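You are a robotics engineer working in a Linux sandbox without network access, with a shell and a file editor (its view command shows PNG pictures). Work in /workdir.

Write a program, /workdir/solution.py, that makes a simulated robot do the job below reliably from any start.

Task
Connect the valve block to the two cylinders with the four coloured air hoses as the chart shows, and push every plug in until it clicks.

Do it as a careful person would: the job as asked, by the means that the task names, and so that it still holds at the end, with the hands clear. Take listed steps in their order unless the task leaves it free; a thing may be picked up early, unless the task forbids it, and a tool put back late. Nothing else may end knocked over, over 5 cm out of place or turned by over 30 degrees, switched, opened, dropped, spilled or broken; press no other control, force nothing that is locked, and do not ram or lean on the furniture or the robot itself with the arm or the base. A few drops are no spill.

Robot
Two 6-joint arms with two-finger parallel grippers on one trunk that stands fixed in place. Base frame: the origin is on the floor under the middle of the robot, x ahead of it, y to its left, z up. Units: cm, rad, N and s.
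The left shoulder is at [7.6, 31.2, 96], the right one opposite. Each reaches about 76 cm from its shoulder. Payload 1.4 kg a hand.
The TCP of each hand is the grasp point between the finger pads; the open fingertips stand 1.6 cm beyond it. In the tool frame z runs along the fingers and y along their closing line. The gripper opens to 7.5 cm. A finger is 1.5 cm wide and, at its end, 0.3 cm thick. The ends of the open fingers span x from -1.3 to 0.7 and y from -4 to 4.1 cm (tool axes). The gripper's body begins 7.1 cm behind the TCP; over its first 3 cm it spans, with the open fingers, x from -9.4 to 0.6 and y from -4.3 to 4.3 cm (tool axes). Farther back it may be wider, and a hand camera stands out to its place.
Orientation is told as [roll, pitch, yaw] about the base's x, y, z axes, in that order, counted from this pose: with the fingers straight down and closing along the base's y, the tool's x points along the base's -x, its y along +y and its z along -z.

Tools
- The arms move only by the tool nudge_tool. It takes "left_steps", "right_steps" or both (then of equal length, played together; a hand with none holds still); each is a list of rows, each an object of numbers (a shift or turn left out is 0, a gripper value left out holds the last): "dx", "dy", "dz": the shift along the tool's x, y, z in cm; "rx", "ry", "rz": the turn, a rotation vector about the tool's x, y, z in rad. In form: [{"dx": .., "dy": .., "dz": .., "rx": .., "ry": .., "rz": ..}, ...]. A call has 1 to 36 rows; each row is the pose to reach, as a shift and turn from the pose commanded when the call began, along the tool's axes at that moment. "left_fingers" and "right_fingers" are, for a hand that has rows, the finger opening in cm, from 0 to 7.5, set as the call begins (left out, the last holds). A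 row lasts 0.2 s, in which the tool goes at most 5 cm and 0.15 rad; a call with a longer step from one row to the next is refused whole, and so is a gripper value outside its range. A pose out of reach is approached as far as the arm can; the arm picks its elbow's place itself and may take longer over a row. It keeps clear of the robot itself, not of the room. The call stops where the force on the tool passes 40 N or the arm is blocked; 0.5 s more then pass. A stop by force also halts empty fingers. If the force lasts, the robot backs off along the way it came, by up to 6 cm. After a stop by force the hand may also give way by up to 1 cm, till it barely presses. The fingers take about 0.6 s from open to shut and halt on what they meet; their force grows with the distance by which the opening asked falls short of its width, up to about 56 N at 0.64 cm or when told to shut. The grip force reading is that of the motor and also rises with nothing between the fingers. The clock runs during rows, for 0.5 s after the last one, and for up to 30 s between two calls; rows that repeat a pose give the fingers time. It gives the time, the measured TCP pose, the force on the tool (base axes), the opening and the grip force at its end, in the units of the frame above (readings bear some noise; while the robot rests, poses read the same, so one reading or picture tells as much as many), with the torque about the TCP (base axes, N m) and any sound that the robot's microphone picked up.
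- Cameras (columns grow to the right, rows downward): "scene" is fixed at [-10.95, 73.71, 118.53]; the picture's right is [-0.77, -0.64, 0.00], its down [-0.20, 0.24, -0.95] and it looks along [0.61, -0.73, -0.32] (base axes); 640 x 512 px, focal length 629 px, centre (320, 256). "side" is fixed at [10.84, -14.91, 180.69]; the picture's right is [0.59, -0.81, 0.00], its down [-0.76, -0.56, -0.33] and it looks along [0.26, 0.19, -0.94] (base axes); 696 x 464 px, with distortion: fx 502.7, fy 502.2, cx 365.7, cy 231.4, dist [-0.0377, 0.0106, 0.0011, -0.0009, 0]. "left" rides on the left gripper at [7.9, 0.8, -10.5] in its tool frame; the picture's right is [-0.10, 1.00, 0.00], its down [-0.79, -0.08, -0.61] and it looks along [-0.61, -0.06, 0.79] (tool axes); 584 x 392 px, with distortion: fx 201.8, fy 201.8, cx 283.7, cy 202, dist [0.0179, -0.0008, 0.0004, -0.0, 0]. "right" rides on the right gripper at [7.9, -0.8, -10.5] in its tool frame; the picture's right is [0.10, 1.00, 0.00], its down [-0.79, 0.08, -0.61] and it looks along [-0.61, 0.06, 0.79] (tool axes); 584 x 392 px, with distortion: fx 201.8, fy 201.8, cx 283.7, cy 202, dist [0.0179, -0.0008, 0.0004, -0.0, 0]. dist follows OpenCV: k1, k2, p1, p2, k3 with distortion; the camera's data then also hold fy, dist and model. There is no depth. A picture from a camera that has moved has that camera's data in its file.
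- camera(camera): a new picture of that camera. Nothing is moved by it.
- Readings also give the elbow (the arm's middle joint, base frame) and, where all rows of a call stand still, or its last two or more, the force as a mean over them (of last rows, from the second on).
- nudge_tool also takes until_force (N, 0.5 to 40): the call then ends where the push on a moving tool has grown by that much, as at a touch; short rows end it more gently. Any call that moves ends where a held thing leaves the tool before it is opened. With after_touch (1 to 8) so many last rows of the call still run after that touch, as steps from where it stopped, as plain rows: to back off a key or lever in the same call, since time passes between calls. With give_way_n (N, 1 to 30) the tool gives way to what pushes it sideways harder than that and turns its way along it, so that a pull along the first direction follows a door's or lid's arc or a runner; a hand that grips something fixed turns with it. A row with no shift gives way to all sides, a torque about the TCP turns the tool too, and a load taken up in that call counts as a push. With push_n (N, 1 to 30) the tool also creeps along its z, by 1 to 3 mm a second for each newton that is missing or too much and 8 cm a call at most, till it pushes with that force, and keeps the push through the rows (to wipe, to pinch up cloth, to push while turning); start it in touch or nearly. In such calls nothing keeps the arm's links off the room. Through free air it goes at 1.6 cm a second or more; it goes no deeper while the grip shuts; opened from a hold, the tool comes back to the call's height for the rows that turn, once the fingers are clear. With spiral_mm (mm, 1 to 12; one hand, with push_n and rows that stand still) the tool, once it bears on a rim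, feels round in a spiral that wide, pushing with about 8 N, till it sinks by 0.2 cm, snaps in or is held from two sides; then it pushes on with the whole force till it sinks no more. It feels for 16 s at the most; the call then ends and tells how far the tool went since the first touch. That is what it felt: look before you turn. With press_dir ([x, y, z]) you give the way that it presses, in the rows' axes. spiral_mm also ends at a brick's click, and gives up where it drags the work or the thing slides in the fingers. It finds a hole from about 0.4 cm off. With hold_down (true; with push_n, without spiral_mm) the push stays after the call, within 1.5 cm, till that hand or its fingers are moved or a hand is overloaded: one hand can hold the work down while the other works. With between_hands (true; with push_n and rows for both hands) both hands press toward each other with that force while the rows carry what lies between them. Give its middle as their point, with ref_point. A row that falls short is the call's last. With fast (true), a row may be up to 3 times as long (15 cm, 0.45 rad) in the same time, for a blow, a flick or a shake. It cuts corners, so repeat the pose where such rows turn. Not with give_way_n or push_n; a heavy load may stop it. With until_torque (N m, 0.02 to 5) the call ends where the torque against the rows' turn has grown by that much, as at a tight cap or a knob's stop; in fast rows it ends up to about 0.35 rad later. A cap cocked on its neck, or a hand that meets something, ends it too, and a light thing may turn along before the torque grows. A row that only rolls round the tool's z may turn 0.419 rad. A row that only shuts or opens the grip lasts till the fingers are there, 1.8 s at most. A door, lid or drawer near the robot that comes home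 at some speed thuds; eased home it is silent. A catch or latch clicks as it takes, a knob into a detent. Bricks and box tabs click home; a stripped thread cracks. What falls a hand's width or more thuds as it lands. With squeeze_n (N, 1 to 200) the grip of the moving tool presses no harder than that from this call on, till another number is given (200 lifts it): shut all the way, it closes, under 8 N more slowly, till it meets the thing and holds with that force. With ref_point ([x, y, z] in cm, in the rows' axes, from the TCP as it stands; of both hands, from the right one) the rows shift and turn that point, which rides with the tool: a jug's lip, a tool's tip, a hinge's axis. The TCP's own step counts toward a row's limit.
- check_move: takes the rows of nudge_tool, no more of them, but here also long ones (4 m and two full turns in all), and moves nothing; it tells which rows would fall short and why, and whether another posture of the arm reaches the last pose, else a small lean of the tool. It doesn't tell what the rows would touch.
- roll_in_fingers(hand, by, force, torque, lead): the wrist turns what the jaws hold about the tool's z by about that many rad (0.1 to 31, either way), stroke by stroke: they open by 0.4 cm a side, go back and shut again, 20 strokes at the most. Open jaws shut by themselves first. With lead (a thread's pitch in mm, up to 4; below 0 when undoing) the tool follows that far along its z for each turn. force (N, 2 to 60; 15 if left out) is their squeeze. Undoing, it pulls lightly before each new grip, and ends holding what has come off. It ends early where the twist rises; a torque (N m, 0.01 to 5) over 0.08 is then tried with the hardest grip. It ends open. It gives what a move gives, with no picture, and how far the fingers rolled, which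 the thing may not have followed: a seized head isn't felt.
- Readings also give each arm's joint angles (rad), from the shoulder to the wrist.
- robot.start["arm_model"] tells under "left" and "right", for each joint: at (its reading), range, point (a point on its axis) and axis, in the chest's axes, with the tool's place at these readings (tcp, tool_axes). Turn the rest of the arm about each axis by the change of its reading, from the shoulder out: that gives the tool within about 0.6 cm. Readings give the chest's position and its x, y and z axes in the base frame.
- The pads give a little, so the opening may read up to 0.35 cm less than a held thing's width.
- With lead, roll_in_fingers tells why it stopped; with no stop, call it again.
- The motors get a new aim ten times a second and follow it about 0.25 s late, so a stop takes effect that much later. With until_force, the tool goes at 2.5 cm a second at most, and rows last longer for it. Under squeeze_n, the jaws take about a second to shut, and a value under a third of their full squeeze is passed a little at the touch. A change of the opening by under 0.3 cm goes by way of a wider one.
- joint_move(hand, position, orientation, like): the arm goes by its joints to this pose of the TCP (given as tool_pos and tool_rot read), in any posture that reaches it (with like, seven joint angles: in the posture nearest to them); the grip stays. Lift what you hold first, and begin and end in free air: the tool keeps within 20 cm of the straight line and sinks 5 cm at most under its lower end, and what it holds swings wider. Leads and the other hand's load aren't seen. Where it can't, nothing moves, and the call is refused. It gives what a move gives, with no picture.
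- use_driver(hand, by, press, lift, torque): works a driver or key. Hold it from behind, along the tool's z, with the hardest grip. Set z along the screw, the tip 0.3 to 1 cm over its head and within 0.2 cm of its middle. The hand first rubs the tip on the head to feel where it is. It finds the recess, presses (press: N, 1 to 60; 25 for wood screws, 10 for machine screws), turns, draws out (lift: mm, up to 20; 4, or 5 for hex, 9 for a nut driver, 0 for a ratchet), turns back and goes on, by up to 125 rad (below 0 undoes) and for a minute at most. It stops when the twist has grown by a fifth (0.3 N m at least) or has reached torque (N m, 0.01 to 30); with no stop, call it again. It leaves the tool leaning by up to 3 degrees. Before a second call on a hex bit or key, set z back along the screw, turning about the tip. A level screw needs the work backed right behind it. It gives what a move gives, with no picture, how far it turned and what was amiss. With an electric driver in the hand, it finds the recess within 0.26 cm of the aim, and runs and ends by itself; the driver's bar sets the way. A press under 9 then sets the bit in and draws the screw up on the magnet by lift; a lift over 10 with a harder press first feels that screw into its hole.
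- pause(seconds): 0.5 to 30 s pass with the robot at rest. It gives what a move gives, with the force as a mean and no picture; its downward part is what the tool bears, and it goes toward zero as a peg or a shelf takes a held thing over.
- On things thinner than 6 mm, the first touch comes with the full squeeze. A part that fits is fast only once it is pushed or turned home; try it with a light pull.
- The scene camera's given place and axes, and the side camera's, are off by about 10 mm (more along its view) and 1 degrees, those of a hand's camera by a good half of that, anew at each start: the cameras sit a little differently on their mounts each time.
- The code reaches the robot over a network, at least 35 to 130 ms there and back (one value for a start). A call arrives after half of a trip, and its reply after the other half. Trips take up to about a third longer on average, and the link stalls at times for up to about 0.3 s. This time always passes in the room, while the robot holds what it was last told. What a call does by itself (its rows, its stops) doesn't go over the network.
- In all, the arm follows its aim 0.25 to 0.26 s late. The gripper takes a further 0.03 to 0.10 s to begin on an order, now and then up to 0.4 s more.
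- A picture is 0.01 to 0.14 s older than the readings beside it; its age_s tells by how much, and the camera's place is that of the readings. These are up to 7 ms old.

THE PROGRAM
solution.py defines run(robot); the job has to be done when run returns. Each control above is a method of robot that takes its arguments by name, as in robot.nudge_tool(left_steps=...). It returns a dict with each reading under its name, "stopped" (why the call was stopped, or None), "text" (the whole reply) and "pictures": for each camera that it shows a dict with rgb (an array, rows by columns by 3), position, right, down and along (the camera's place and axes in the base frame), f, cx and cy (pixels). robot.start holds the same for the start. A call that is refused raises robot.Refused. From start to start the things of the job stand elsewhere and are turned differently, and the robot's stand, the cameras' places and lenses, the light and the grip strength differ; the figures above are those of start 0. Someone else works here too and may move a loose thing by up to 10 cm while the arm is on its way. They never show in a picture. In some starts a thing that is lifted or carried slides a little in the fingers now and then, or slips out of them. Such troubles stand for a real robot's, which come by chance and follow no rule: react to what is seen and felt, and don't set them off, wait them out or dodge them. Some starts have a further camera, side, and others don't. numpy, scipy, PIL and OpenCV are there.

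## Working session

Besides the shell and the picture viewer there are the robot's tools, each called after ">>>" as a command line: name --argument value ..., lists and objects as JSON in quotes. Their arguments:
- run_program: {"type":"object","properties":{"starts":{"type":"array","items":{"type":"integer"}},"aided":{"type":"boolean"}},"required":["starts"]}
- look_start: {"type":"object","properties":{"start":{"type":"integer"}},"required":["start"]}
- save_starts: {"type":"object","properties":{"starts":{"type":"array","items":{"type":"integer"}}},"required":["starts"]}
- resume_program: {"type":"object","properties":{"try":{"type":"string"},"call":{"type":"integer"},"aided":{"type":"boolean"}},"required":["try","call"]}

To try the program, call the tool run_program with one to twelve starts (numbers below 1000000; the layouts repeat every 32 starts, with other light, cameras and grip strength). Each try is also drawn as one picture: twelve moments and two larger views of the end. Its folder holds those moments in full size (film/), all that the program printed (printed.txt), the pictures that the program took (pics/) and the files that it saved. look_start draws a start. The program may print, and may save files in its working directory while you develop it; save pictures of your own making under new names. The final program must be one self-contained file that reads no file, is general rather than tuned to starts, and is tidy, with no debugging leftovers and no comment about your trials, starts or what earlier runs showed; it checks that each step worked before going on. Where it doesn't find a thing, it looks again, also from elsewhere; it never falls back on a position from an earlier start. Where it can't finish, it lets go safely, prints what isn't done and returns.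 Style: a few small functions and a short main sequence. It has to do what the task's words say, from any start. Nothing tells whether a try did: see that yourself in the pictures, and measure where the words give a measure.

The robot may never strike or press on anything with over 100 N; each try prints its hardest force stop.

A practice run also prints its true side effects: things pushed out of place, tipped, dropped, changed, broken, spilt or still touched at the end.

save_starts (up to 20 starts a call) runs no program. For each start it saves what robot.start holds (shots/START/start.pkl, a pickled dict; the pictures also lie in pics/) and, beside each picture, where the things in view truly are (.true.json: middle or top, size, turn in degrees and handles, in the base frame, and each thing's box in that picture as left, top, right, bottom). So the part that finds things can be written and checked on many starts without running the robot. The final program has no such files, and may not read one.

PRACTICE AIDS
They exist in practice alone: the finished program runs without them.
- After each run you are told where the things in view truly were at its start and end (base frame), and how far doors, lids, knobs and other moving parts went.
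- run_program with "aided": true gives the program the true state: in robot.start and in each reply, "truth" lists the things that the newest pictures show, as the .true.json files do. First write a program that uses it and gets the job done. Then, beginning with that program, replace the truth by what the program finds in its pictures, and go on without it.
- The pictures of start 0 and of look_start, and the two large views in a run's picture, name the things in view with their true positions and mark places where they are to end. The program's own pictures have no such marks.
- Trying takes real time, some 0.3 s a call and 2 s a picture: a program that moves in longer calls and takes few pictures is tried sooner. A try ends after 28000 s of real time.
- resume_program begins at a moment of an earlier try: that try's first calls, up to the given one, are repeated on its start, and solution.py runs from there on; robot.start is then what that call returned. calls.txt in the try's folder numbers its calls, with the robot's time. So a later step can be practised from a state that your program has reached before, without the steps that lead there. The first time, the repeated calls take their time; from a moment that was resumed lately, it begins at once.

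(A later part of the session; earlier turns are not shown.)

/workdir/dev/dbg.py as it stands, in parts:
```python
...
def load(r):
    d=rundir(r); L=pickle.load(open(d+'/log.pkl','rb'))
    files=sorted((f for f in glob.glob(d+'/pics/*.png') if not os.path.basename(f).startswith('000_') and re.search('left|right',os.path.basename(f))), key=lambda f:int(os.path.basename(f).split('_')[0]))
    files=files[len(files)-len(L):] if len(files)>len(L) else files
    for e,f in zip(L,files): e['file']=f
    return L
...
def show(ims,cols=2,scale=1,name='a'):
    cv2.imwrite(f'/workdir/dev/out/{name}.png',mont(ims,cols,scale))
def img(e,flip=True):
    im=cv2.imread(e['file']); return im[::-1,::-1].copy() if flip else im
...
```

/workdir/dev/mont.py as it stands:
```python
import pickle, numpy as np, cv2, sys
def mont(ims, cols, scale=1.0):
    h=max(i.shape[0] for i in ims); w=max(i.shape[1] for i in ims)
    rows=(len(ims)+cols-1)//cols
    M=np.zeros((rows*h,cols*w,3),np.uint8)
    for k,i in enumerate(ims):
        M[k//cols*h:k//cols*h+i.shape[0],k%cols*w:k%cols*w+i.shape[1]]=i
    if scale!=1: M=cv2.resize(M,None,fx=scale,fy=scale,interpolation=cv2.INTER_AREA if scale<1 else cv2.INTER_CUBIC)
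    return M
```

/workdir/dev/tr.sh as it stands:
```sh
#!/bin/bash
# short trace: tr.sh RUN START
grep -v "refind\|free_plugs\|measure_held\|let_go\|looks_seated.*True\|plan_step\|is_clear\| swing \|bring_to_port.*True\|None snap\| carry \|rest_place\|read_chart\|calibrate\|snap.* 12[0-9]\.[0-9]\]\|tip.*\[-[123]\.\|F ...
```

```bash
cd /workdir; dev/tr.sh 21 23 | grep -v "push from\|tip \|snap" | head -75 | cut -c1-135
```

```text
 87   134  locate  yellow -> [pic38/15 []] 
 90   142  take  yellow Plan(L <3.8 20.3 0.90 y-90 p0> lean 0.60 at -6.0,0.0 None) -> True 
 96   155  lay_down  yellow L <-6.0 0.0 0.50 y180 p-34> -> None 
 98   157  locate  yellow -> [pic40/17 [<-1.6 38.9 0.88 y98 p2> <31.7 -13.5 0.84 y94 p1>]] 
107   168  take  yellow Plan(L <-1.6 38.9 0.88 y98 p2> lean 0.65 at -0.5,0.0 2) -> True 
124   205  plug_in yellow L 2 -> True 
128   211  locate  yellow -> [pic49/16 [<-7.6 -4.4 0.78 y-17 p-1>]] 
138   224  take  yellow Plan(R <-7.6 -4.4 0.78 y-17 p-1> lean 0.65 at -0.5,0.0 D) -> True 
159   258  plug_in yellow R D -> True 
163   263  locate  blue -> [pic60/3 [<7.3 -27.1 0.58 y25 p-0> <10.0 -32.8 0.55 y26 p1>]] 
171   272  take  blue Plan(R <7.3 -27.1 0.58 y25 p-0> lean 0.30 at -0.3,0.0 None) -> True 
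172   274    !! ['carry'] stopped in row 11 (R hand): the held thing L the tool; the commanded pose is now the measured one thud
177   282  lay_down  blue R <-0.3 0.0 0.70 y180 p-17> -> None 
179   284  locate  blue -> [pic65/12 [<7.7 -25.8 0.60 y23 p-4> <10.0 -32.7 0.75 y19 p-3>]] 
187   292  take  blue Plan(R <7.7 -25.8 0.60 y23 p-4> lean 0.30 at -0.3,0.0 None) -> True 
193   302  lay_down  blue R <-0.3 0.0 0.70 y180 p-17> -> None 
195   304  locate  blue -> [pic70/12 [<-3.8 -30.7 0.64 y-3 p-0> <-3.6 -34.9 0.77 y4 p-0>]] 
204   312  take  blue Plan(R <-3.6 -34.9 0.77 y4 p-0> lean 0.65 at -0.5,0.0 3) -> True 
223   350  plug_in blue R 3 -> True 
227   356  locate  blue -> [pic80/12 [<-7.1 10.1 0.67 y36 p-0>]] 
237   370  take  blue Plan(L <-7.1 10.1 0.67 y36 p-0> lean 0.65 at -0.5,0.0 A) -> True 
248   389  plug_in blue L A -> True 
253   398  locate  red -> [pic88/0 [<18.4 -33.6 0.71 y-4 p-0> <18.2 -39.7 0.75 y-5 p-1>]] 
262   406  take  red Plan(R <18.2 -39.7 0.75 y-5 p-1> lean 0.65 at -0.5,0.0 1) -> True 
279   441  plug_in red R 1 -> True 
284   451  locate  red -> [pic97/12 [<-4.0 15.2 0.79 y16 p0>]] 
293   460  take  red Plan(L <-4.0 15.2 0.79 y16 p0> lean 0.65 at -0.5,0.0 B) -> True 
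304   477  plug_in red L B -> True 
308   483  locate  green -> [pic105/2 [<-0.4 43.0 0.72 y-18 p1> <1.4 46.6 0.78 y-28 p1>]] 
311   490  take  green Plan(L <-0.4 43.0 0.90 y-18 p1> lean 0.29 at -4.2,-0.0 None) -> True 
317   499  lay_down  green L <-4.2 -0.0 0.56 y-180 p-16> -> None 
319   501  locate  green -> [pic107/8 [<-4.6 40.1 0.74 y13 p1> <-4.2 31.0 0.82 y1 p0>]] 
328   509  take  green Plan(L <-4.2 31.0 0.82 y1 p0> lean 0.75 at -0.5,0.0 C) -> True 
345   542  plug_in green L C -> True 
349   547  locate  green -> [pic116/10 [<-7.5 -1.9 0.85 y30 p-0>]] 
353   560  take  green Plan(R <-7.5 -1.9 0.90 y30 p-0> lean 0.31 at -5.0,-0.1 None) -> True 
359   569  lay_down  green R <-5.0 -0.1 0.46 y-180 p-18> -> None 
361   571  locate  green -> [pic118/8 [<-5.8 -1.2 0.72 y30 p-3>]] 
364   577  take  green Plan(R <-5.8 -1.2 0.90 y30 p-3> lean 0.35 at -4.3,0.1 None) -> True 
370   586  lay_down  green R <-4.3 0.1 0.30 y-180 p-20> -> None 
372   588  locate  green -> [pic120/8 [<-6.8 -0.6 0.82 y35 p-3>]] 
375   594  take  green Plan(R <-6.8 -0.6 0.90 y35 p-3> lean 0.34 at -4.4,0.1 None) -> True 
381   604  lay_down  green R <-4.4 0.1 0.31 y-179 p-20> -> None 
383   606  locate  green -> [pic122/8 [<-8.2 -1.4 0.76 y40 p-3>]] 
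386   612  take  green Plan(R <-8.2 -1.4 0.90 y40 p-3> lean 0.35 at -4.2,-0.1 None) -> True 
392   622  lay_down  green R <-4.2 -0.1 0.28 y-178 p-20> -> None 
398   627  locate  green -> [pic126/6 [<-6.2 -0.6 0.74 y34 p-2>]] 
401   633  take  green Plan(R <-6.2 -0.6 0.90 y34 p-2> lean 0.33 at -5.1,0.0 None) -> True 
407   642  lay_down  green R <-5.1 0.0 0.32 y176 p-19> -> None 
409   644  locate  green -> [pic128/8 [<-8.0 -1.0 0.65 y34 p-3>]] 
412   651  take  green Plan(R <-8.0 -1.0 0.90 y34 p-3> lean 0.35 at -4.3,-0.1 None) -> True 
418   660  lay_down  green R <-4.3 -0.1 0.29 y-178 p-20> -> None 
420   662  locate  green -> [pic130/8 [<-8.5 -1.6 0.77 y37 p-3>]] 
423   668  take  green Plan(R <-8.5 -1.6 0.90 y37 p-3> lean 0.36 at -4.8,0.0 None) -> True 
429   678  lay_down  green R <-4.8 0.0 0.23 y179 p-20> -> None 
432   684 inspect  -> None 
434   687  locate  green -> [pic133/9 [<-9.3 -2.3 0.89 y53 p-1>]] 
438   699  take  green Plan(R <-9.3 -2.3 0.90 y53 p-1> lean 0.31 at -4.0,0.1 None) -> True 
444   709  lay_down  green R <-4.0 0.1 0.44 y169 p-18> -> None 
446   711  locate  green -> [pic135/8 [<-4.9 -2.9 0.64 y27 p-6>]] 
449   717  take  green Plan(R <-4.9 -2.9 0.90 y27 p-6> lean 0.40 at -3.9,0.1 None) -> True 
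455   726  lay_down  green R <-3.9 0.1 0.11 y176 p-23> -> None 
457   728  locate  green -> [pic137/6 [<-12.3 -0.1 0.81 y57 p-2>]] 
460   735  take  green Plan(R <-12.3 -0.1 0.90 y57 p-2> lean 0.34 at -8.8,0.4 None) -> True 
466   744  lay_down  green R <-8.8 0.4 0.14 y177 p-20> -> None 
468   748  locate  green -> [pic139/7 [<-11.8 -1.0 1.79 y38 p8>]] 
471   754  take  green Plan(R <-11.8 -1.0 1.79 y38 p8> lean 0.17 at -8.1,0.4 None) -> True 
477   764  lay_down  green R <-8.1 0.4 0.68 y178 p-10> -> None 
479   766  locate  green -> [pic141/8 [<-7.1 -6.4 0.64 y4 p-5>]] 
482   772  take  green Plan(R <-7.1 -6.4 0.90 y4 p-5> lean 0.34 at -10.3,0.1 None) -> True 
488   782  lay_down  green R <-10.3 0.1 -0.44 y-147 p-22> -> None 
490   784  locate  green -> [pic143/8 [<-9.8 -2.6 0.80 y32 p-4>]] 
493   790  take  green Plan(R <-9.8 -2.6 0.90 y32 p-4> lean 0.36 at -3.8,0.2 None) -> True 
499   800  lay_down  green R <-3.8 0.2 0.26 y178 p-21> -> None 
501   802  locate  green -> [pic145/6 [<-10.8 -3.7 1.81 y23 p8>]] 
```

```bash
cd /workdir/dev; cat > q.py <<'E'
from dbg import *
L=load((21,3))
M=load((21,23))
show([img(L[k]) for k in (34,36,54,55)]+[img(M[k]) for k in (8,17,18,38,40)],3,0.9)
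E
python3 q.py
```

```text
(no output)
```

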